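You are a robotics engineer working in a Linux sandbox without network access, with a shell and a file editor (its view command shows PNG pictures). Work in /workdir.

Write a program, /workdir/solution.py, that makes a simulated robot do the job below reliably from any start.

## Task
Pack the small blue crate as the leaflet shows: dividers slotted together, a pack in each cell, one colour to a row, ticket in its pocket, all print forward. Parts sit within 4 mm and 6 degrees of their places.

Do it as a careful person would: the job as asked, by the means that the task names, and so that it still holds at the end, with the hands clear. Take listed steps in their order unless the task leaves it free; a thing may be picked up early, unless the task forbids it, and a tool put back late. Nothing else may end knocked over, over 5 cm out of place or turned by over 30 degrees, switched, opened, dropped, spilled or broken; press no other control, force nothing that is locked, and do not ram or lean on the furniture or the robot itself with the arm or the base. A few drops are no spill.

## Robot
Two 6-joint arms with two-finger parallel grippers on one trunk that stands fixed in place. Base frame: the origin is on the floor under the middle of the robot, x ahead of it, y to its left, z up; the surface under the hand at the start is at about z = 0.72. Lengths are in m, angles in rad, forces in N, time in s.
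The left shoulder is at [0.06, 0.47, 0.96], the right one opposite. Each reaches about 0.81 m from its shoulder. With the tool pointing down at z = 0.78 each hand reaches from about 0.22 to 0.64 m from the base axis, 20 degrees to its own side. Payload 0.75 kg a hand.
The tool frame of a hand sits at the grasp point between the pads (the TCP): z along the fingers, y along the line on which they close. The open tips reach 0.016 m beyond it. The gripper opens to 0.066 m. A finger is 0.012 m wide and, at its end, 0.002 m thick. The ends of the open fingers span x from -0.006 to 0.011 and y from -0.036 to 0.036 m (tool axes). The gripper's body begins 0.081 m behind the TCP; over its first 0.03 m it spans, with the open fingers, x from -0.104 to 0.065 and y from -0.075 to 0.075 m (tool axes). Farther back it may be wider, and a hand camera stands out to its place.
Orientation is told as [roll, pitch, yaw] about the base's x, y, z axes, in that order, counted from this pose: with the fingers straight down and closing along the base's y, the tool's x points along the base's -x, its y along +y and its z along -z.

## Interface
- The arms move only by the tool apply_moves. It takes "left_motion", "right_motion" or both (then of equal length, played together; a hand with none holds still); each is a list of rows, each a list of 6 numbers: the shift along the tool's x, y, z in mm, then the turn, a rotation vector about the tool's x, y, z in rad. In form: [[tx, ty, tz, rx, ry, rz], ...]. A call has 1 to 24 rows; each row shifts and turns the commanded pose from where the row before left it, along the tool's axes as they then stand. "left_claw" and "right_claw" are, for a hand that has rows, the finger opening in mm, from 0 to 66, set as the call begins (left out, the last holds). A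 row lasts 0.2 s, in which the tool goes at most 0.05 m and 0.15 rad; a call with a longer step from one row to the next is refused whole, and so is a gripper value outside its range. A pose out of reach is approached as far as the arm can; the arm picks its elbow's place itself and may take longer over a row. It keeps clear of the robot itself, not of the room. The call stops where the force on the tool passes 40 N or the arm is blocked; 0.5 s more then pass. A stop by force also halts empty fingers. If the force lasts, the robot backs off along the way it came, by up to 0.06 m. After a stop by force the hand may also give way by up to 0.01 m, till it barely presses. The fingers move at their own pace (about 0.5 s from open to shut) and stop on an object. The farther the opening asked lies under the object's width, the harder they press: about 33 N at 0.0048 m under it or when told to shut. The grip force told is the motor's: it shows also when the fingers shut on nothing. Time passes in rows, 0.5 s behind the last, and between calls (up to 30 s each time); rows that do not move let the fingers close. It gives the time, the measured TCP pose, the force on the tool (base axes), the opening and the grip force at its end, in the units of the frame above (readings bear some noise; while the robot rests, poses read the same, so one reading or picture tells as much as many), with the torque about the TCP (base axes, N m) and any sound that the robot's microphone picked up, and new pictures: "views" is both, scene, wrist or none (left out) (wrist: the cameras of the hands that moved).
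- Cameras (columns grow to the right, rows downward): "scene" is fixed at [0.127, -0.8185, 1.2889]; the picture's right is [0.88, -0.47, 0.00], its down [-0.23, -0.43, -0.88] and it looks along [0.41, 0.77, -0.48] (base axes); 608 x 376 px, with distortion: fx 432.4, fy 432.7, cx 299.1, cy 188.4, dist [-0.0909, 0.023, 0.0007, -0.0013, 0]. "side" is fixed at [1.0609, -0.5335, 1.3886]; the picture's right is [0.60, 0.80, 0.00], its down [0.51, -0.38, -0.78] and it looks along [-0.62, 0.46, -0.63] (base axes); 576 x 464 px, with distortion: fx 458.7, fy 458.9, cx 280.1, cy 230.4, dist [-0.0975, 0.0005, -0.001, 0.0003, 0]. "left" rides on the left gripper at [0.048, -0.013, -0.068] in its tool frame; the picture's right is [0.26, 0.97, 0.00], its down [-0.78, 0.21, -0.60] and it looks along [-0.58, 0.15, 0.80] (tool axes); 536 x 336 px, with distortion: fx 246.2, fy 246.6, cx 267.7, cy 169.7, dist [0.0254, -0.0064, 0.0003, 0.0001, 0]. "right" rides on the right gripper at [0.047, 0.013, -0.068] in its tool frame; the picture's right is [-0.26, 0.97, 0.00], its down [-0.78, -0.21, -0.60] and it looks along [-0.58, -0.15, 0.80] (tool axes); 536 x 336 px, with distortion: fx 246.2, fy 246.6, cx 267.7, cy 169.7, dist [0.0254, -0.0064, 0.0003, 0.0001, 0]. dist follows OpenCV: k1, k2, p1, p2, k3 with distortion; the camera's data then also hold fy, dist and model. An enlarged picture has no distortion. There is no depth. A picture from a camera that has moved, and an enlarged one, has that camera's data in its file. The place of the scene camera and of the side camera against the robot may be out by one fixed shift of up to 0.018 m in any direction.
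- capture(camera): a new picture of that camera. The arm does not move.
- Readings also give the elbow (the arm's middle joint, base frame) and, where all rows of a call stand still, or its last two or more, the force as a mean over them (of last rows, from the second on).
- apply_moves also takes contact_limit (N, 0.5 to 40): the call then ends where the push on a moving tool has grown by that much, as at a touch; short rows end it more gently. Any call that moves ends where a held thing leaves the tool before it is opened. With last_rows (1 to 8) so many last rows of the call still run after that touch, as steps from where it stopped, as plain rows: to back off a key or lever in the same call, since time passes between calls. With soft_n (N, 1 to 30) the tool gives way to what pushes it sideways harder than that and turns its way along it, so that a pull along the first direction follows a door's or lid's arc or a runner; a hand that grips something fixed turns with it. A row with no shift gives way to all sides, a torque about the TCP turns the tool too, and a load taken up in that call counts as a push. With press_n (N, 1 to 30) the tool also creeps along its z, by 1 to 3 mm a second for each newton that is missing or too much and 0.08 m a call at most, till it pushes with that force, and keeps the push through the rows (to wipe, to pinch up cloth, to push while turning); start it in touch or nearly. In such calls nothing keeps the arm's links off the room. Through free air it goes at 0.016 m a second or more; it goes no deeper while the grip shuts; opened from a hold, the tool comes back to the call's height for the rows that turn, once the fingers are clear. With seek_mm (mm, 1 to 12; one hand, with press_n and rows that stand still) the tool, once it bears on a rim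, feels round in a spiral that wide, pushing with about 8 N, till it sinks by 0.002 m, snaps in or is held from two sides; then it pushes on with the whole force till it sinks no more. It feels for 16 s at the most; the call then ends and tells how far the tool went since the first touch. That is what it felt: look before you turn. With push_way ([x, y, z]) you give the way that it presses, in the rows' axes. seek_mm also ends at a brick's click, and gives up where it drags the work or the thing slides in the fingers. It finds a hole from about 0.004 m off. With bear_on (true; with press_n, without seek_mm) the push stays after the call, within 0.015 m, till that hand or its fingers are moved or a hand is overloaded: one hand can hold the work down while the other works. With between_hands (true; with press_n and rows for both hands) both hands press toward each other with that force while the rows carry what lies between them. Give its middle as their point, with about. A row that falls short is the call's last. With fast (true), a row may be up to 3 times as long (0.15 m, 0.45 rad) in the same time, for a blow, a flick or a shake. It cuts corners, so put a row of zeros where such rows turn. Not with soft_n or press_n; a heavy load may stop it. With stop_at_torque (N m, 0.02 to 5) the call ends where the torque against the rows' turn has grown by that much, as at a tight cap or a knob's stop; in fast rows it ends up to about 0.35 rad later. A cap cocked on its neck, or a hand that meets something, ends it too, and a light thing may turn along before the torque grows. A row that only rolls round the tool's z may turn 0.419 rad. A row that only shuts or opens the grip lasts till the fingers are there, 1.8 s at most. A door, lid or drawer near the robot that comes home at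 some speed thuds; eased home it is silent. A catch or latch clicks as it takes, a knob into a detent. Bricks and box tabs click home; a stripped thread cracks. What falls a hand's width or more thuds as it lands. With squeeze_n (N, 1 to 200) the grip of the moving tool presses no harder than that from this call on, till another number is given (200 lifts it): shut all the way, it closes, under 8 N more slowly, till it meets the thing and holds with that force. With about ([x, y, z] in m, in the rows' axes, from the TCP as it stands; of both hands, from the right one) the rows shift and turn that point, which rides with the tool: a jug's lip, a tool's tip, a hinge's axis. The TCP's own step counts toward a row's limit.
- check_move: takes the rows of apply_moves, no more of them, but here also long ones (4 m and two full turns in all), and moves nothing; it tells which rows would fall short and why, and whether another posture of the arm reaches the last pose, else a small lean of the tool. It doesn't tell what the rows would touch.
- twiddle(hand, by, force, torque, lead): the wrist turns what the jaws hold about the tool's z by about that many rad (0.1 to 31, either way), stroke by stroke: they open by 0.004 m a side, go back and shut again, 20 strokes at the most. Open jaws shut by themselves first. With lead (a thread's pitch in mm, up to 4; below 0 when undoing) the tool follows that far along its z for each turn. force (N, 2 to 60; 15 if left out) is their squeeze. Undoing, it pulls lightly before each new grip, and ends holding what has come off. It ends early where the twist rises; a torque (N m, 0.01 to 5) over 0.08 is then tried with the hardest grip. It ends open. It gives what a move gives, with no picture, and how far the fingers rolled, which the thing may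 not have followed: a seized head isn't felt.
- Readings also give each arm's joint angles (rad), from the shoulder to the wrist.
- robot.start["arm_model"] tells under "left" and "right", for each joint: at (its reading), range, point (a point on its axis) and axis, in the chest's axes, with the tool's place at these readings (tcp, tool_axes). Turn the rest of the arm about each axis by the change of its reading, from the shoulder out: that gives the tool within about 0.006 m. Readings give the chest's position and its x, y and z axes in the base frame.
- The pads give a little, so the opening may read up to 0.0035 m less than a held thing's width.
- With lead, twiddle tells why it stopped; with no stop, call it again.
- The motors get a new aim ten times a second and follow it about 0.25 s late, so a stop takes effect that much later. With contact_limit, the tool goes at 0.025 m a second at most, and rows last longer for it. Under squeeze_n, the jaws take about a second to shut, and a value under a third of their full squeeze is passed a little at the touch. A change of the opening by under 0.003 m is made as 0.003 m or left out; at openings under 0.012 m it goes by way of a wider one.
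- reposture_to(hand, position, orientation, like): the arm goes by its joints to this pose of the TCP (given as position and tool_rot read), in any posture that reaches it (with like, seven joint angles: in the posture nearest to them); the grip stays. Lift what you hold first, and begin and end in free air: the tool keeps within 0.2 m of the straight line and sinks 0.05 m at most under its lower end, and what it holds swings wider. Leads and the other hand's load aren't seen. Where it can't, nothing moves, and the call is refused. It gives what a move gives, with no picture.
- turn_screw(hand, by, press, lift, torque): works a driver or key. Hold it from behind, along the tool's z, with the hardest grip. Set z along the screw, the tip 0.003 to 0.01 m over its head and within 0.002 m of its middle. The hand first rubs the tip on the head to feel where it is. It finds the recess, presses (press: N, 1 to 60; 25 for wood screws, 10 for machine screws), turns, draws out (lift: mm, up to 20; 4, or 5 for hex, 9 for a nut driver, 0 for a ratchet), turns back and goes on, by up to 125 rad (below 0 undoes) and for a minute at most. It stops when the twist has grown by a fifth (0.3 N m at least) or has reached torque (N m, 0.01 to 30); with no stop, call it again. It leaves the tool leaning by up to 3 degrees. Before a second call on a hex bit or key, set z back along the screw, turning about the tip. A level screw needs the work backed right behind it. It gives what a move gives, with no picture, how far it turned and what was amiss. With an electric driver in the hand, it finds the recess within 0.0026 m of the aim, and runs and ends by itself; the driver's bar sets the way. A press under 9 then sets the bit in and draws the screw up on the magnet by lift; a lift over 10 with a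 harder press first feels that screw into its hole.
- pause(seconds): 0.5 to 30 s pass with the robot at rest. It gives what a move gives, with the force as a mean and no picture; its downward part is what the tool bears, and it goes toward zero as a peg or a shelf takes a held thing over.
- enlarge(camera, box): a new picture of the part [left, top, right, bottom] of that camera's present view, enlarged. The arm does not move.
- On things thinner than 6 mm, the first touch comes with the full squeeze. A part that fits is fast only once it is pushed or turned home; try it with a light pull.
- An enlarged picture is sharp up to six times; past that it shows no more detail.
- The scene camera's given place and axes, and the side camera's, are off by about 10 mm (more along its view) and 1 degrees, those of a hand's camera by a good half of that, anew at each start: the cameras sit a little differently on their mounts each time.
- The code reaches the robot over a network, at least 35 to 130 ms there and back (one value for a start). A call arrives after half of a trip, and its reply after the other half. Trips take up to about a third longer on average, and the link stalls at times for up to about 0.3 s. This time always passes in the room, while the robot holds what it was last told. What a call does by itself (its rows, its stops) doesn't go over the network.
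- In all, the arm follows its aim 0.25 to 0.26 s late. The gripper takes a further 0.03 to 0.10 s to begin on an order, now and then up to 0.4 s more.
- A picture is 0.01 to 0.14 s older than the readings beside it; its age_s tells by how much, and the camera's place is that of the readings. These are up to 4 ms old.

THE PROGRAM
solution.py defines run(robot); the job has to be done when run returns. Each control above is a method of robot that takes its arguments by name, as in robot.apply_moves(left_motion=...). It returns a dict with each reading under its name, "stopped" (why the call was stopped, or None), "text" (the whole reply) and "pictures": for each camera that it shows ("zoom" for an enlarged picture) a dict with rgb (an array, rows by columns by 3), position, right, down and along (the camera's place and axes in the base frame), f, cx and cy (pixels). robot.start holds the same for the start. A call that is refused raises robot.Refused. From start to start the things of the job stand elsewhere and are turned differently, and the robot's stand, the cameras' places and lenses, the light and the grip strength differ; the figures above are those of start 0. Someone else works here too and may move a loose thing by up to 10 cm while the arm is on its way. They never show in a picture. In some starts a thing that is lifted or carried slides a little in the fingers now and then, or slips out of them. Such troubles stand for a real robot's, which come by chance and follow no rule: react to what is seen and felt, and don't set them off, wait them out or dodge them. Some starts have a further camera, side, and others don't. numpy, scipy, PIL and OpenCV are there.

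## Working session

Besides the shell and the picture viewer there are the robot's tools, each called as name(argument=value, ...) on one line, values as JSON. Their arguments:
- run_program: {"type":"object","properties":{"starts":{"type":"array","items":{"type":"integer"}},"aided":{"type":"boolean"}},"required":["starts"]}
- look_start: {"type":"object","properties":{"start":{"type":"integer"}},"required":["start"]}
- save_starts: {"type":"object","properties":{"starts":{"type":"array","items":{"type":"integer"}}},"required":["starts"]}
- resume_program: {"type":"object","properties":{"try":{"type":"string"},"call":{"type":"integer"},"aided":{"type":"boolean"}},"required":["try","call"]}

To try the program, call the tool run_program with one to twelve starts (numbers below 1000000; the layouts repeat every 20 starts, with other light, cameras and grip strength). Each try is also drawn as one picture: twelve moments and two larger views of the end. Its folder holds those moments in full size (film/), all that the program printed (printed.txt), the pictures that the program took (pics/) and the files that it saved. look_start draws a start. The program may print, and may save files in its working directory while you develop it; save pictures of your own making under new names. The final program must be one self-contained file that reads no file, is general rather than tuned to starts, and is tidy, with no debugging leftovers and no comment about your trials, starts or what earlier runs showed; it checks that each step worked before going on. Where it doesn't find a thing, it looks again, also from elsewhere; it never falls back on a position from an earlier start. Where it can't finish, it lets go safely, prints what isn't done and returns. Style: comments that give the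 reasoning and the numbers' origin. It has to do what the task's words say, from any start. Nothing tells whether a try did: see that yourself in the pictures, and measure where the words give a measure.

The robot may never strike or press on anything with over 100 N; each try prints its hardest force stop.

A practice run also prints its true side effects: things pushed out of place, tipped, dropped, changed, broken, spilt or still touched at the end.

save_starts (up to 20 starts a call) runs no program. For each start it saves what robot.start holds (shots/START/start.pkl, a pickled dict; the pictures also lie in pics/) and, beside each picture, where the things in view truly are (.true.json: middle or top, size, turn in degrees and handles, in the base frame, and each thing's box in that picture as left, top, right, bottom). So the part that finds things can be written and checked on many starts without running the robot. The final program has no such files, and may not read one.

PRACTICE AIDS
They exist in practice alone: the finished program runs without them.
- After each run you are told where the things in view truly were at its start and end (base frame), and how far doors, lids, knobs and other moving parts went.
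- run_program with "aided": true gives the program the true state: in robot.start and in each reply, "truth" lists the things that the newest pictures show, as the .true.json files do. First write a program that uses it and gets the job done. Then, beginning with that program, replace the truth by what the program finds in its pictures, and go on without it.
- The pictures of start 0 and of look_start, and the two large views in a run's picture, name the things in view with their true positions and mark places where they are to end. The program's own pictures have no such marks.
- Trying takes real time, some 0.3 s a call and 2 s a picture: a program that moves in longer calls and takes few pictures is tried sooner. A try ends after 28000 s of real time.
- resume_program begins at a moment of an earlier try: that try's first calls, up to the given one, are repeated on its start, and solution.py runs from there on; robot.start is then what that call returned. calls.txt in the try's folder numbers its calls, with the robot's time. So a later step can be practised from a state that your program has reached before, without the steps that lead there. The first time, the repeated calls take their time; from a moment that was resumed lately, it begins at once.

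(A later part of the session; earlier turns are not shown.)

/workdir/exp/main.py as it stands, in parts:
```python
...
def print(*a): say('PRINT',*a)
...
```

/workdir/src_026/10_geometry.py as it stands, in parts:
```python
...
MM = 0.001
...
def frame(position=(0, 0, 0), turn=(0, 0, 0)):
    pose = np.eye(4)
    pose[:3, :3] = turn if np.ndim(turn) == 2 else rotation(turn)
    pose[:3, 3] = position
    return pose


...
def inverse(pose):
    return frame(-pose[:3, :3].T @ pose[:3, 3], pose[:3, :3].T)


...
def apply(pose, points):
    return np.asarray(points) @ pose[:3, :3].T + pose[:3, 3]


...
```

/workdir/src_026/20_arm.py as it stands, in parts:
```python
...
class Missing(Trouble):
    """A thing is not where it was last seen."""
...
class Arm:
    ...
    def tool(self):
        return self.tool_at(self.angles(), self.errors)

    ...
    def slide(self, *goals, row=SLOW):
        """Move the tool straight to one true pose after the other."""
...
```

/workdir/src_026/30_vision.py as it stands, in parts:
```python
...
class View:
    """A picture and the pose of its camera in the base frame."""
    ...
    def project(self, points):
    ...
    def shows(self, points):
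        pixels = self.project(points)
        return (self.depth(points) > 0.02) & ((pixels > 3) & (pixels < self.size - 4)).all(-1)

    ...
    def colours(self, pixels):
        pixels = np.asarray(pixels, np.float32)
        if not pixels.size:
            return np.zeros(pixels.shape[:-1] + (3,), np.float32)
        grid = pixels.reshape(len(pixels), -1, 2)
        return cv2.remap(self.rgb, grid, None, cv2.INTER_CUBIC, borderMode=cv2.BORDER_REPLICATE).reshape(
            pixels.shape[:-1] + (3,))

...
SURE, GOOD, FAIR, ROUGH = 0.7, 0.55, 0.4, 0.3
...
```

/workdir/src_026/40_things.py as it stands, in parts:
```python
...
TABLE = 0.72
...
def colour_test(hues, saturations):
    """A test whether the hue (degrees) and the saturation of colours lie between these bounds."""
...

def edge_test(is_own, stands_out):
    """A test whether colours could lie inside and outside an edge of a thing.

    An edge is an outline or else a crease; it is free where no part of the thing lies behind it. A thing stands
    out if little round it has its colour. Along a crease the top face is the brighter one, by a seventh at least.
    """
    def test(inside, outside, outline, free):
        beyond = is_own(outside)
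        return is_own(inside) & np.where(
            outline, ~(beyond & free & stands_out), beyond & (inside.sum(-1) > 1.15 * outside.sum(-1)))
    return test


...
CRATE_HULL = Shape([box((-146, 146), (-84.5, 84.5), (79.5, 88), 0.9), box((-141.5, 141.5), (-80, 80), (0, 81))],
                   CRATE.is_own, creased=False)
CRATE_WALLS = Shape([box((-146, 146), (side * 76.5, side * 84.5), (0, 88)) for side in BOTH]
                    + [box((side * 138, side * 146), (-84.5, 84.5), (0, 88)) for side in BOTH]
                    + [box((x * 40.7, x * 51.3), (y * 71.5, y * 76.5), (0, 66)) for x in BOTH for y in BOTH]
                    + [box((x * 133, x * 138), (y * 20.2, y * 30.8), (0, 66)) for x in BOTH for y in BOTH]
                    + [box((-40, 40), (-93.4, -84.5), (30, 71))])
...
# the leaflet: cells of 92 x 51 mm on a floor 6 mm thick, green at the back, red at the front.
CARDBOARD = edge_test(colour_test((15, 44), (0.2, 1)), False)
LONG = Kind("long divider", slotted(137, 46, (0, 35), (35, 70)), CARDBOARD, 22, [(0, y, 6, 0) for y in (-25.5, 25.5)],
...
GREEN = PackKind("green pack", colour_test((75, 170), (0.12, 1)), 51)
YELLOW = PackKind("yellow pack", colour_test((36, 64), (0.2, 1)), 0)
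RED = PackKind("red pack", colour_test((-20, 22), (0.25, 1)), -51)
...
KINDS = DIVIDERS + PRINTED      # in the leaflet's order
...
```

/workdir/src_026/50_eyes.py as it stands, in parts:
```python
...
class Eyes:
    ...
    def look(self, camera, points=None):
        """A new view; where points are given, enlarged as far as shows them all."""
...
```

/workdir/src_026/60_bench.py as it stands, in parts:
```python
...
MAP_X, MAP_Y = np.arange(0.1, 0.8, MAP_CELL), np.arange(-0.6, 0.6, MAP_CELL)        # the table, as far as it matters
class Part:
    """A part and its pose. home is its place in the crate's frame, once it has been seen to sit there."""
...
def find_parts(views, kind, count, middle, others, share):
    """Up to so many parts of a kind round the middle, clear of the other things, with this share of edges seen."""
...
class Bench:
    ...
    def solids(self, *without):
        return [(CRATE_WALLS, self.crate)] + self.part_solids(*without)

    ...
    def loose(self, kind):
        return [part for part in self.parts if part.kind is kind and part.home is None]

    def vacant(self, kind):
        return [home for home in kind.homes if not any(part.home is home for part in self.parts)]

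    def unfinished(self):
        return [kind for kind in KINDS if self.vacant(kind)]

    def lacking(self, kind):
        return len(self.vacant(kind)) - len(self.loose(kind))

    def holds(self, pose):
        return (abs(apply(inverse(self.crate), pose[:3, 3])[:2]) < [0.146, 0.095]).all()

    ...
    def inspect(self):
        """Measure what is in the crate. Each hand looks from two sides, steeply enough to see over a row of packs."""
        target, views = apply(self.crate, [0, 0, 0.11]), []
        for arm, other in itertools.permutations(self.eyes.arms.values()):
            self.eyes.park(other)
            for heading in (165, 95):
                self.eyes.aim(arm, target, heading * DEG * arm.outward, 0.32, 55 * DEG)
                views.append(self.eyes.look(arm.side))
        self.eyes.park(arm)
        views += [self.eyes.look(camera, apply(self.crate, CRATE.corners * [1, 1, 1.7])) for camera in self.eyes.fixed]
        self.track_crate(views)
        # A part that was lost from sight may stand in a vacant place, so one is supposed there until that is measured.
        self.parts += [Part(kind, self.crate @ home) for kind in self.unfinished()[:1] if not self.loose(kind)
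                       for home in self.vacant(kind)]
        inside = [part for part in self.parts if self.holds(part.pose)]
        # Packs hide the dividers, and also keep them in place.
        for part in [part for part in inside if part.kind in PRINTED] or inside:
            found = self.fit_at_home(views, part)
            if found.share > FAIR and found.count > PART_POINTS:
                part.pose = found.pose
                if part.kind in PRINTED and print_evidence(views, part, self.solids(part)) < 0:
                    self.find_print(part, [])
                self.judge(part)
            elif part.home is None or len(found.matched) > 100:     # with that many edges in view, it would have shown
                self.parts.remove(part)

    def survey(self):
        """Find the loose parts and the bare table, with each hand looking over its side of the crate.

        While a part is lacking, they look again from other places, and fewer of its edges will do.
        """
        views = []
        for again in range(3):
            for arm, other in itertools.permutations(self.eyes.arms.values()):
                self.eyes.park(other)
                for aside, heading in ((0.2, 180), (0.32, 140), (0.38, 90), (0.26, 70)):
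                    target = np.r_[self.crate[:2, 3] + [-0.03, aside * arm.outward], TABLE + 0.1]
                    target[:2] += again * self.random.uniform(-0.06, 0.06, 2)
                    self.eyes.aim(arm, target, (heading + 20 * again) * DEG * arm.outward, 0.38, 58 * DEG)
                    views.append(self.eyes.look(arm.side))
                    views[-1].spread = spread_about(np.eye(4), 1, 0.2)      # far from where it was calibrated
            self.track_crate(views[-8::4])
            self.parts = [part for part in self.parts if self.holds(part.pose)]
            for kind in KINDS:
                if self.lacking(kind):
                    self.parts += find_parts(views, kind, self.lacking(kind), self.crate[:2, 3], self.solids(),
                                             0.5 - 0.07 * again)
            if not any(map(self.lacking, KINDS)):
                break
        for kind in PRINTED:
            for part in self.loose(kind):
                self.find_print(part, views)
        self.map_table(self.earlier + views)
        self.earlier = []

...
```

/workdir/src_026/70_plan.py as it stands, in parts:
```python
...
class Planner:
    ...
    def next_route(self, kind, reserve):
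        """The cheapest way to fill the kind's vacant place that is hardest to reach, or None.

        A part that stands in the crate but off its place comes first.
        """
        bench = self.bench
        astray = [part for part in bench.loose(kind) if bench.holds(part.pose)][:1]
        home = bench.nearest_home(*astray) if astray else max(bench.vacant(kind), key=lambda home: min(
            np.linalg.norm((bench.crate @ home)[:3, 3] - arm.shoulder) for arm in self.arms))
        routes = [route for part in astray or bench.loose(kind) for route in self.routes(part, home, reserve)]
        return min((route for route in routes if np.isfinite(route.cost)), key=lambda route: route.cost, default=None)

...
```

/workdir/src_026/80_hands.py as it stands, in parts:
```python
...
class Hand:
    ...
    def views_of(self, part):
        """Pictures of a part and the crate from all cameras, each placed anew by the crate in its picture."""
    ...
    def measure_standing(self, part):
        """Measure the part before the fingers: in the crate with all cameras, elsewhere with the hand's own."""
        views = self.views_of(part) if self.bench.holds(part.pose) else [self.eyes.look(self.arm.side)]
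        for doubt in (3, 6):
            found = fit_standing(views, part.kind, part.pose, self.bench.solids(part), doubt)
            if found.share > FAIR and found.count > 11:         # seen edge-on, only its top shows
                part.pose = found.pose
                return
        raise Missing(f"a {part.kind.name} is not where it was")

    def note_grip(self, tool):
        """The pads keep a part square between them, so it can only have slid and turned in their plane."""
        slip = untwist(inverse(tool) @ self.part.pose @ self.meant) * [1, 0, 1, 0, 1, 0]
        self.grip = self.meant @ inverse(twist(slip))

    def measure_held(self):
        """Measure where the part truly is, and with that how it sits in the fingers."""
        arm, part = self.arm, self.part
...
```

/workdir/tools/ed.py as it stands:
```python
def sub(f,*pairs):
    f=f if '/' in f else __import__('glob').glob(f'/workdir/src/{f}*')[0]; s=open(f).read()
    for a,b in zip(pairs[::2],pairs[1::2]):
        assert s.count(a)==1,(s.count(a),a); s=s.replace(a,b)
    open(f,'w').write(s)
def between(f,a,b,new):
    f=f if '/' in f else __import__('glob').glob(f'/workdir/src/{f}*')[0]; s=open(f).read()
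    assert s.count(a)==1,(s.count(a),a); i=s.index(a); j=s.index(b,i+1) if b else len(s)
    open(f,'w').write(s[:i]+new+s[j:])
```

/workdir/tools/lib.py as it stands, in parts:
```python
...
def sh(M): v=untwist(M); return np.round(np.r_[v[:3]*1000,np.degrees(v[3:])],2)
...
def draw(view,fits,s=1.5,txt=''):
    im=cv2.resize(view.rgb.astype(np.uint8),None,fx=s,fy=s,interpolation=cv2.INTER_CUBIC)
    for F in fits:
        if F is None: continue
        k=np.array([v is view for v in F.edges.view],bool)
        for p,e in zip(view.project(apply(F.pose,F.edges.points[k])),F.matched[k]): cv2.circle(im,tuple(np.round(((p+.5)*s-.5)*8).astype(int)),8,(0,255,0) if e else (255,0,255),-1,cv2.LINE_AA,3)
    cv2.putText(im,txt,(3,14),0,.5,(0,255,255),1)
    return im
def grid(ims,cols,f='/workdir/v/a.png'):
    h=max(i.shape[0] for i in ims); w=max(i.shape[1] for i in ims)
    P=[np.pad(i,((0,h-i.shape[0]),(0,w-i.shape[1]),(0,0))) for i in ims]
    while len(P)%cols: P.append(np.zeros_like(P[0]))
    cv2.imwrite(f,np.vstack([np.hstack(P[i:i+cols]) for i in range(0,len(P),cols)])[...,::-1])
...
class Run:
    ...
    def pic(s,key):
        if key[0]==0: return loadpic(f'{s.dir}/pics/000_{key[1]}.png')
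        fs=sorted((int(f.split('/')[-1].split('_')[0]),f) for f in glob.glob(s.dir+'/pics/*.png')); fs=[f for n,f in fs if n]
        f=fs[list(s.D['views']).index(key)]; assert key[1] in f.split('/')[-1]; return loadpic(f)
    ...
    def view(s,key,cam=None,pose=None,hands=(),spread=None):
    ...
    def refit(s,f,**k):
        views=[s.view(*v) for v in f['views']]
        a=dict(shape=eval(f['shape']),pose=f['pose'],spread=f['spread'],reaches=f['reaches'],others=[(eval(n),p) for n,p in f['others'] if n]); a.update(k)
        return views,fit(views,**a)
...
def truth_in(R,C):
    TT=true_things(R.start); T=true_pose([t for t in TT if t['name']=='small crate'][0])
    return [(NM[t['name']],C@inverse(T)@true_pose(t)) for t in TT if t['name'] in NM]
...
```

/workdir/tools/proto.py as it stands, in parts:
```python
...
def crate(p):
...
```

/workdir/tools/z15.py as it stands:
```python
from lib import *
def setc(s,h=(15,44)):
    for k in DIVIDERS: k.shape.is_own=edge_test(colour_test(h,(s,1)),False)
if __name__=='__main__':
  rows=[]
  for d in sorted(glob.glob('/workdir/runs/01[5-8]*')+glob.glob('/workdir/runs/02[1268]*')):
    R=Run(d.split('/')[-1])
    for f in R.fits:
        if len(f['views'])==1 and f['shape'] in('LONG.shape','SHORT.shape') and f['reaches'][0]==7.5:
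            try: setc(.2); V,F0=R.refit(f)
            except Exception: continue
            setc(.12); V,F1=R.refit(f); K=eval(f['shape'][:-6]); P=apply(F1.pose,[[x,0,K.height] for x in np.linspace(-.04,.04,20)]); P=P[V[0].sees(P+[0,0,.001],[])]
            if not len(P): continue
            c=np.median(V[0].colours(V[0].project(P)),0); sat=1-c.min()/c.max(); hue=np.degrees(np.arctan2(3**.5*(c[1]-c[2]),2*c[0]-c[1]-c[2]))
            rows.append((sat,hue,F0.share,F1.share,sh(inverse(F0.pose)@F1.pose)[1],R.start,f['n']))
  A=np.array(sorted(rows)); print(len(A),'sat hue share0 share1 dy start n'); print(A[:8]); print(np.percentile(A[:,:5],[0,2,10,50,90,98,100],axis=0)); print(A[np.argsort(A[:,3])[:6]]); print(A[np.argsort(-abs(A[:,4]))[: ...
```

```bash
cd /workdir/tools; cat > z16.py <<'E'
from z15 import *
ims=[]
for nm,n in(('028_start305',257),('028_start305',175),('017_start176',200),('018_start183',317),('021_start205',205),('022_start219',297)):
    R=Run(nm); f=[f for f in R.fits if f['n']==n and len(f['views'])==1 and f['shape'].endswith('.shape')][0]; K=eval(f['shape'][:-6]); o=[]
    for h in(44,50,58):
        setc(.15,(15,h)); V,F=R.refit(f); o.append('%d: %.2f/%d dy %.1f'%(h,F.share,F.count,sh(inverse(f['pose'])@F.pose)[1]))
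    print(nm,n,o); v=V[0]; setc(.2); V,F=R.refit(f,spread=f['spread']*1e-3)
    ims.append(draw(V[0],[F],2.6,nm[-3:]+' %d'%n)[:720,520:860])
    if n==257:
        for x in(-.03,0,.03):
            p=v.project(apply(f['pose'],[x,0,K.height])); c=v.colours(p+np.arange(-8,14,2)[:,None]*[1,0])
            print(p.round(),' '.join('%d/%.0f'%(q.mean(),np.degrees(np.arctan2(3**.5*(q[1]-q[2]),2*q[0]-q[1]-q[2]))) for q in c))
grid(ims,6,'/workdir/v/s305b.png')
E
python z16.py
```

```text
028_start305 257 ['44: 0.38/23 dy -3.5', '50: 0.98/59 dy 3.0', '58: 1.00/60 dy 3.0']
[285. 178.] 115/51 145/47 145/47 136/45 139/44 134/44 132/43 112/51 103/53 103/54 105/54
[273. 139.] 120/48 144/46 144/46 133/46 136/42 132/46 134/40 65/40 87/42 43/47 43/42
[258.  88.] 163/43 144/44 149/44 135/45 139/41 134/43 131/45 116/41 89/42 39/37 45/44
028_start305 175 ['44: 0.59/57 dy 0.7', '50: 0.85/100 dy -2.4', '58: 0.85/100 dy -2.4']
017_start176 200 ['44: 0.28/7 dy 5.7', '50: 0.28/7 dy 5.7', '58: 0.28/7 dy 5.7']
018_start183 317 ['44: 0.51/29 dy -3.3', '50: 0.51/29 dy -3.3', '58: 0.51/29 dy -3.3']
021_start205 205 ['44: 0.52/29 dy 1.2', '50: 0.52/29 dy 1.2', '58: 0.52/29 dy 1.2']
022_start219 297 ['44: 0.56/32 dy -0.7', '50: 0.98/56 dy -0.7', '58: 0.98/56 dy -0.7']
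```

```bash
cd /workdir/tools; cat > z17.py <<'E'
from lib import *
rows=collections.defaultdict(list)
def hs(c): return 1-c.min()/c.max(),np.degrees(np.arctan2(3**.5*(c[1]-c[2]),2*c[0]-c[1]-c[2]))
for d in sorted(glob.glob('/workdir/runs/01[5-8]*')+glob.glob('/workdir/runs/02[1-58]*')):
    R=Run(d.split('/')[-1]); done=set()
    for f in R.fits:
        nm=f['shape'].split('.')[0]
        if '.' in f['shape'] and nm not in done and nm!='SHORT' and tuple(f['reaches'])==(7.5,4,2) and sum(v[1] in('left','right') for v in f['views'])==4:
            done.add(nm); K=eval(nm)
            for key,cam,pose,*_ in f['views']:
                v=View(cam,R.pic(key),pose); c=np.median(v.colours(v.project(apply(f['out'],[[x,0,K.height-.002] for x in np.linspace(-.03,.03,20)]))),0)
                if cam in('left','right') or nm!='TICKET' and nm!='LONG': rows[nm].append((*hs(c),R.start))
                if nm=='LONG' and cam in('left','right'):
                    C=[p for n,p in f['others'] if n=='CRATE_WALLS'][0]; P=apply(C,[[x,y,.088] for x in np.linspace(-.1,.1,9) for y in(-.0805,.0805)]); c=np.median(v.colours(v.project(P)),0); rows['BLUE'].append(((c[2]-c[0]-6)/(c[2]+c[0]),0,R.start))
                    P=np.array([[x,y,TABLE] for x in MAP_X[::3] for y in MAP_Y[::3]]); P=P[R.D['states'][0]['bare'][::3,::3].ravel()&v.shows(P)]; c=v.colours(v.project(P)); c=c[(c[:,2]<.3*c[:,0])&(c[:,0]>90)]
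                    if len(c)>30: rows['CLOTH'].append((*hs(np.median(c,0)),R.start))
for k,A in rows.items():
    A=np.array(A); print(k,len(A),'sat',np.percentile(A[:,0],[0,1,5,50,95,100]),'hue',np.percentile(A[:,1],[0,1,5,50,95,99,100]).round(0),'305:',A[A[:,2]==305][:2,:2].ravel())
E
timeout 570 python z17.py
```

```text
GREEN 375 sat [0.03 0.07 0.24 0.35 0.46 0.58] hue [-170.   39.  107.  124.  133.  137.  143.] 305: []
YELLOW 375 sat [0.01 0.05 0.28 0.54 0.73 0.81] hue [-178.  -21.   45.   51.   60.   61.   92.] 305: []
RED 370 sat [0.01 0.06 0.39 0.57 0.68 0.79] hue [-176.   -0.    1.    4.    7.   52.  175.] 305: []
TICKET 248 sat [0.   0.01 0.01 0.08 0.52 0.75] hue [-170.  -79.    5.   47.  105.  158.  179.] 305: []
LONG 232 sat [0.16 0.21 0.26 0.35 0.44 0.71] hue [-151.   29.   30.   33.   39.   41.   44.] 305: [ 0.16 44.23  0.29 43.7 ]
BLUE 232 sat [-0.3   0.34  0.4   0.48  0.65  0.7 ] hue [0. 0. 0. 0. 0. 0. 0.] 305: [0.57 0.   0.54 0.  ]
CLOTH 231 sat [0.72 0.72 0.72 0.84 0.94 0.97] hue [42. 44. 46. 50. 54. 56. 57.] 305: [ 0.91 55.12  0.92 50.14]
```

View /workdir/v/s305b.png

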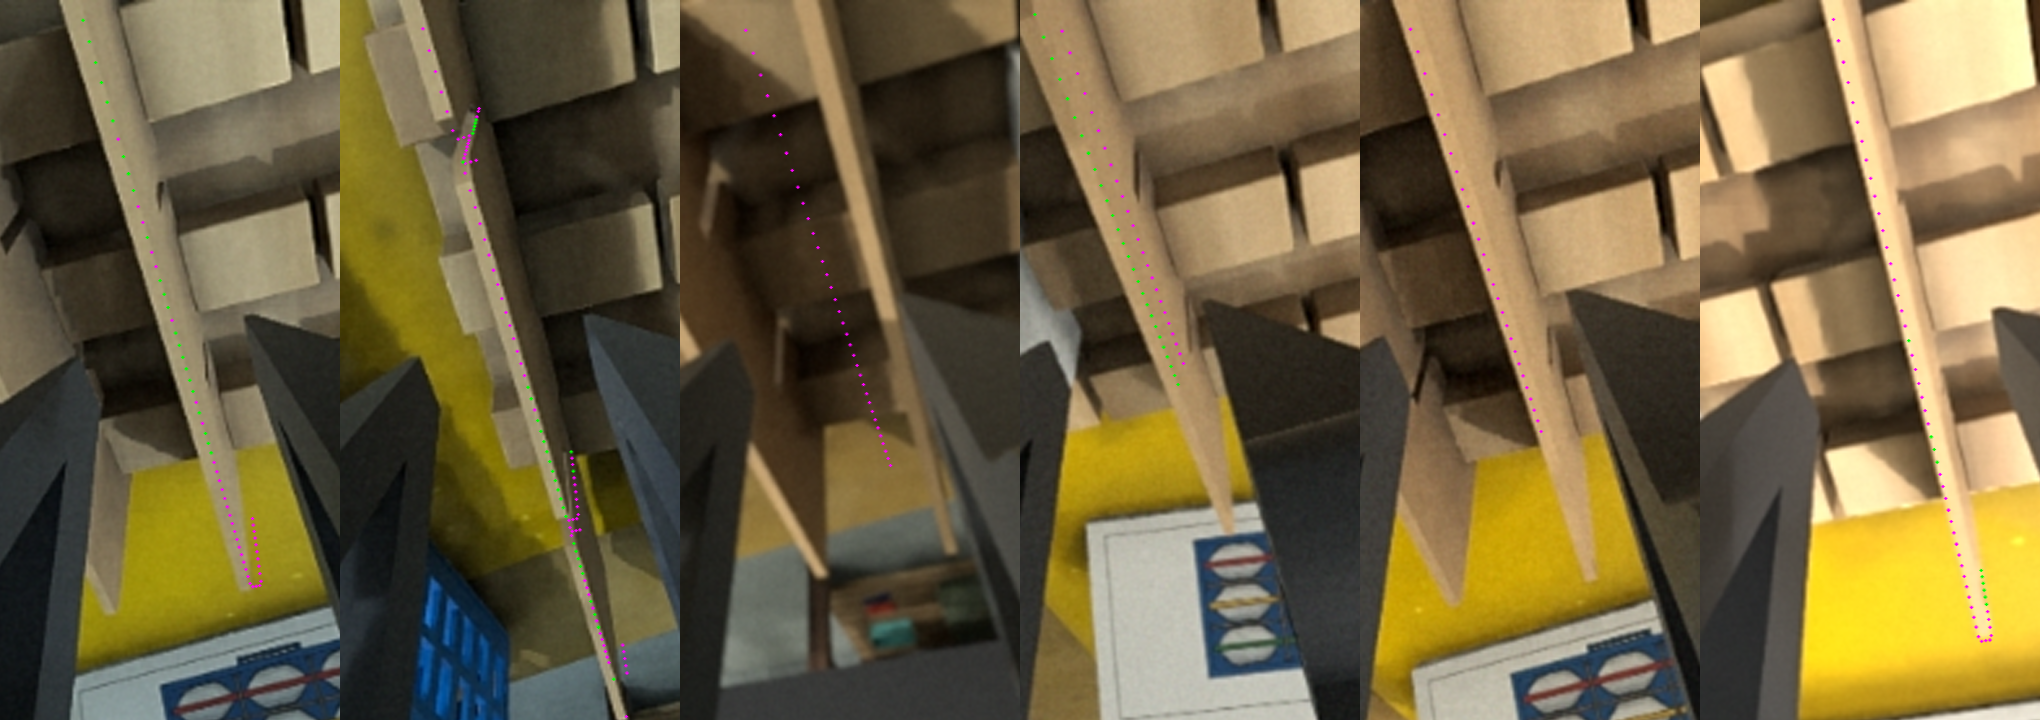

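```bash
cd /workdir/tools; python - <<'E'
from ed import *
sub('40','''def edge_test(is_own, stands_out):''','''def is_cardboard(colours):
    """Brown; a green cast or glare turns it yellow, but then it is also much paler than the table's yellow cloth."""
    return colour_test((15, 44), (0.2, 1))(colours) | colour_test((15, 62), (0.12, 0.5))(colours)


def edge_test(is_own, stands_out):''','''edge_test(colour_test((15, 44), (0.2, 1)), False)''','''edge_test(is_cardboard, False)''','''colour_test((36, 64), (0.2, 1))''','''colour_test((36, 70), (0.2, 1))''')
sub('60','''        self.parts += [Part(kind, self.crate @ home) for kind in self.unfinished()[:1] if not self.loose(kind)
                       for home in self.vacant(kind)]
''','''        for kind in self.unfinished()[:1]:
            if self.lacking(kind) and not self.astray(kind):
                self.parts += [Part(kind, self.crate @ home) for home in self.vacant(kind)]
''','''    def vacant(self, kind):''','''    def astray(self, kind):
        return [part for part in self.loose(kind) if self.holds(part.pose)]

    def vacant(self, kind):''','''                    self.parts += find_parts(views, kind, self.lacking(kind), self.crate[:2, 3], self.solids(),
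                                             0.5 - 0.07 * again)
''','''                    self.parts += find_parts(views, kind, self.lacking(kind), self.crate[:2, 3],
                                             [(CRATE_HULL, self.crate), *self.solids()], 0.5 - 0.07 * again)
''')
sub('70','''[part for part in bench.loose(kind) if bench.holds(part.pose)][:1]''','''bench.astray(kind)[:1]''')
between('80','''        """Measure the part before the fingers:''','''        raise Missing(f"a {part.kind.name} is not where it was")''','''        """Measure the part before the fingers: in the crate with all cameras, elsewhere with the hand's own.

        That one sees it edge-on, where it may blend with what lies behind it. Then the hand looks from a little to
        either side; as that gives chance more room, the match has to be better.
        """
        start = self.arm.tool()
        for aside, share in ((0, FAIR), (0.025, GOOD), (-0.025, GOOD)):
            if aside:
                self.arm.slide(start @ frame([0, aside * self.arm.outward, -0.02]))
            views = self.views_of(part) if self.bench.holds(part.pose) else [self.eyes.look(self.arm.side)]
            for doubt in (3, 6):
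                found = fit_standing(views, part.kind, part.pose, self.bench.solids(part), doubt)
                if found.share > share and found.count > 11:        # half of the ticket's top edge
                    part.pose = found.pose
                    return
''')
E
cat > z18.py <<'E'
from lib import *
old=fit_standing; got=[]
def fit_standing(*a):
    F=old(*a); got.append(F); return F
import lib; lib.fit_standing=fit_standing
for d in sorted(glob.glob('/workdir/runs/'+sys.argv[1]+'*')):
    R=Run(d.split('/')[-1]); S=R.D['states'][0]; C=S['crate']; vs={}
    for f in R.fits:
        if f['n']<=S['n'] and f['reaches'][0]==12.5:
            for v in f['views']: vs[v[0]]=v
    views=[R.view(*v) for v in sorted(vs.values(),key=lambda v:v[0])[:8]]; T=truth_in(R,C); sol=[(CRATE_HULL,C),(CRATE_WALLS,C)]; o=[]
    for K in KINDS[:4]:
        got.clear(); ps=find_parts(views,K,len(K.homes),C[:2,3],sol,.5); sol+=[(K.solid,p.pose) for p in ps]
        err=lambda p:min(np.linalg.norm((t-p)[:2,3]) for k,t in T if k is K)/MM; sc=lambda f:f.share**2*f.count
        tr=[sc(f) for f in got if any(f.pose is p.pose for p in ps)]; ph=[sc(f) for f in got if min(np.linalg.norm((t-f.pose)[:2,3]) for k,t in T)>.1 and f.share>.5 and f.count>70]
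        if K is not GREEN: o.append('%d e%.0f %.0f>%.0f'%(len(ps),max([err(p.pose) for p in ps],default=0),min(tr,default=0),max(ph,default=0)))
    D=[]
    for f in [f for f in R.fits if f['n']>S['n'] and f['shape'].split('.')[0] in('LONG','SHORT','YELLOW') and f['share']>.5][::5]:
        V,F=R.refit(f); K=eval(f['shape'].split('.')[0]); D.append((abs(apply(F.pose,K.foot)-apply(f['out'],K.foot)).max()/MM,F.share-f['share']))
    D=np.array(D); print(R.start,' | '.join(o),'| moved max %.1f, share %+.2f'%(D[:,0].max(),D[:,1].mean()),flush=True)
E
(timeout 570 python z18.py '02[18]' > /tmp/a.txt 2>&1 & timeout 570 python z18.py 022 > /tmp/b.txt 2>&1; wait); cat /tmp/a.txt /tmp/b.txt
```

```text
200 2 e1 272>0 | 2 e3 269>0 | 3 e3 158>0 | moved max 2.6, share +0.02
201 2 e3 248>0 | 2 e4 181>0 | 3 e4 153>0 | moved max 0.2, share +0.01
202 2 e1 121>0 | 2 e2 109>0 | 3 e3 117>0 | moved max 0.1, share +0.00
204 2 e4 304>0 | 2 e3 214>0 | 3 e2 120>0 | moved max 3.3, share -0.00
205 2 e3 288>0 | 2 e2 244>0 | 3 e2 104>0 | moved max 0.0, share +0.00
206 2 e2 251>0 | 2 e3 252>0 | 3 e3 126>0 | moved max 0.1, share +0.00
207 2 e3 134>0 | 2 e2 242>0 | 3 e3 98>0 | moved max 0.1, share +0.02
208 2 e1 373>0 | 2 e2 256>0 | 3 e1 156>0 | moved max 0.0, share +0.01
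209 2 e2 268>0 | 2 e2 240>0 | 3 e3 122>0 | moved max 1.6, share +0.00
210 2 e1 214>0 | 2 e3 233>0 | 2 e3 72>0 | moved max 1.2, share +0.02
211 2 e2 294>0 | 2 e4 250>0 | 3 e4 76>0 | moved max 0.5, share +0.02
223 2 e3 349>0 | 2 e3 306>0 | 3 e2 174>0 | moved max 0.1, share +0.00
305 2 e3 192>0 | 2 e1 199>0 | 3 e2 112>0 | moved max 3.3, share +0.08
123456 2 e1 218>0 | 2 e1 215>0 | 3 e1 120>0 | moved max 0.1, share +0.01
213 2 e1 220>0 | 2 e1 132>0 | 3 e1 130>0 | moved max 0.2, share +0.00
214 2 e2 141>50 | 2 e1 114>0 | 3 e2 131>0 | moved max 0.5, share +0.01
215 2 e2 279>0 | 2 e4 245>0 | 3 e4 126>0 | moved max 0.1, share +0.00
216 2 e0 280>0 | 2 e0 206>0 | 3 e2 135>0 | moved max 0.0, share +0.00
217 2 e1 228>0 | 2 e1 174>0 | 3 e2 138>0 | moved max 0.0, share +0.01
218 2 e4 315>0 | 2 e4 226>0 | 3 e3 177>0 | moved max 0.2, share +0.02
219 2 e2 279>0 | 2 e3 280>0 | 3 e6 25>0 | moved max 1.1, share +0.01
232 2 e1 317>0 | 2 e1 255>0 | 3 e2 100>0 | moved max 0.0, share +0.01
500003 2 e1 302>0 | 2 e1 179>0 | 3 e2 161>0 | moved max 0.8, share +0.01
731205 2 e3 185>0 | 2 e2 111>0 | 3 e2 129>0 | moved max 0.3, share +0.01
999998 2 e3 235>0 | 2 e3 184>0 | 3 e4 125>0 | moved max 1.0, share +0.01
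```

```bash
cd /workdir && ls && wc -l src/* && diff -r src_026 src
```

```text
__pycache__
exp
final_027.py
mk.sh
mkfinal.py
pics
runs
shots
solution.py
src
src_015
src_020
src_022
src_024
src_026
start0
tools
v
   106 src/10_geometry.py
   264 src/20_arm.py
   321 src/30_vision.py
   158 src/40_things.py
   216 src/50_eyes.py
   283 src/60_bench.py
   210 src/70_plan.py
   239 src/80_hands.py
   107 src/90_job.py
  1904 total
diff -r src_026/40_things.py src/40_things.py
24a25,29
> def is_cardboard(colours):
>     """Brown; a green cast or glare turns it yellow, but then it is also much paler than the table's yellow cloth."""
>     return colour_test((15, 44), (0.2, 1))(colours) | colour_test((15, 62), (0.12, 0.5))(colours)
> 
> 
122c127
< CARDBOARD = edge_test(colour_test((15, 44), (0.2, 1)), False)
---
> CARDBOARD = edge_test(is_cardboard, False)
128c133
< YELLOW = PackKind("yellow pack", colour_test((36, 64), (0.2, 1)), 0)
---
> YELLOW = PackKind("yellow pack", colour_test((36, 70), (0.2, 1)), 0)
diff -r src_026/60_bench.py src/60_bench.py
120a121,123
>     def astray(self, kind):
>         return [part for part in self.loose(kind) if self.holds(part.pose)]
> 
207,208c210,212
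<         self.parts += [Part(kind, self.crate @ home) for kind in self.unfinished()[:1] if not self.loose(kind)
<                        for home in self.vacant(kind)]
---
>         for kind in self.unfinished()[:1]:
>             if self.lacking(kind) and not self.astray(kind):
>                 self.parts += [Part(kind, self.crate @ home) for home in self.vacant(kind)]
240,241c244,245
<                     self.parts += find_parts(views, kind, self.lacking(kind), self.crate[:2, 3], self.solids(),
<                                              0.5 - 0.07 * again)
---
>                     self.parts += find_parts(views, kind, self.lacking(kind), self.crate[:2, 3],
>                                              [(CRATE_HULL, self.crate), *self.solids()], 0.5 - 0.07 * again)
diff -r src_026/70_plan.py src/70_plan.py
133c133
<         astray = [part for part in bench.loose(kind) if bench.holds(part.pose)][:1]
---
>         astray = bench.astray(kind)[:1]
diff -r src_026/80_hands.py src/80_hands.py
59,65c59,73
<         """Measure the part before the fingers: in the crate with all cameras, elsewhere with the hand's own."""
<         views = self.views_of(part) if self.bench.holds(part.pose) else [self.eyes.look(self.arm.side)]
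<         for doubt in (3, 6):
<             found = fit_standing(views, part.kind, part.pose, self.bench.solids(part), doubt)
<             if found.share > FAIR and found.count > 11:         # seen edge-on, only its top shows
<                 part.pose = found.pose
<                 return
---
>         """Measure the part before the fingers: in the crate with all cameras, elsewhere with the hand's own.
> 
>         That one sees it edge-on, where it may blend with what lies behind it. Then the hand looks from a little to
>         either side; as that gives chance more room, the match has to be better.
>         """
>         start = self.arm.tool()
>         for aside, share in ((0, FAIR), (0.025, GOOD), (-0.025, GOOD)):
>             if aside:
>                 self.arm.slide(start @ frame([0, aside * self.arm.outward, -0.02]))
>             views = self.views_of(part) if self.bench.holds(part.pose) else [self.eyes.look(self.arm.side)]
>             for doubt in (3, 6):
>                 found = fit_standing(views, part.kind, part.pose, self.bench.solids(part), doubt)
>                 if found.share > share and found.count > 11:        # half of the ticket's top edge
>                     part.pose = found.pose
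>                     return
```

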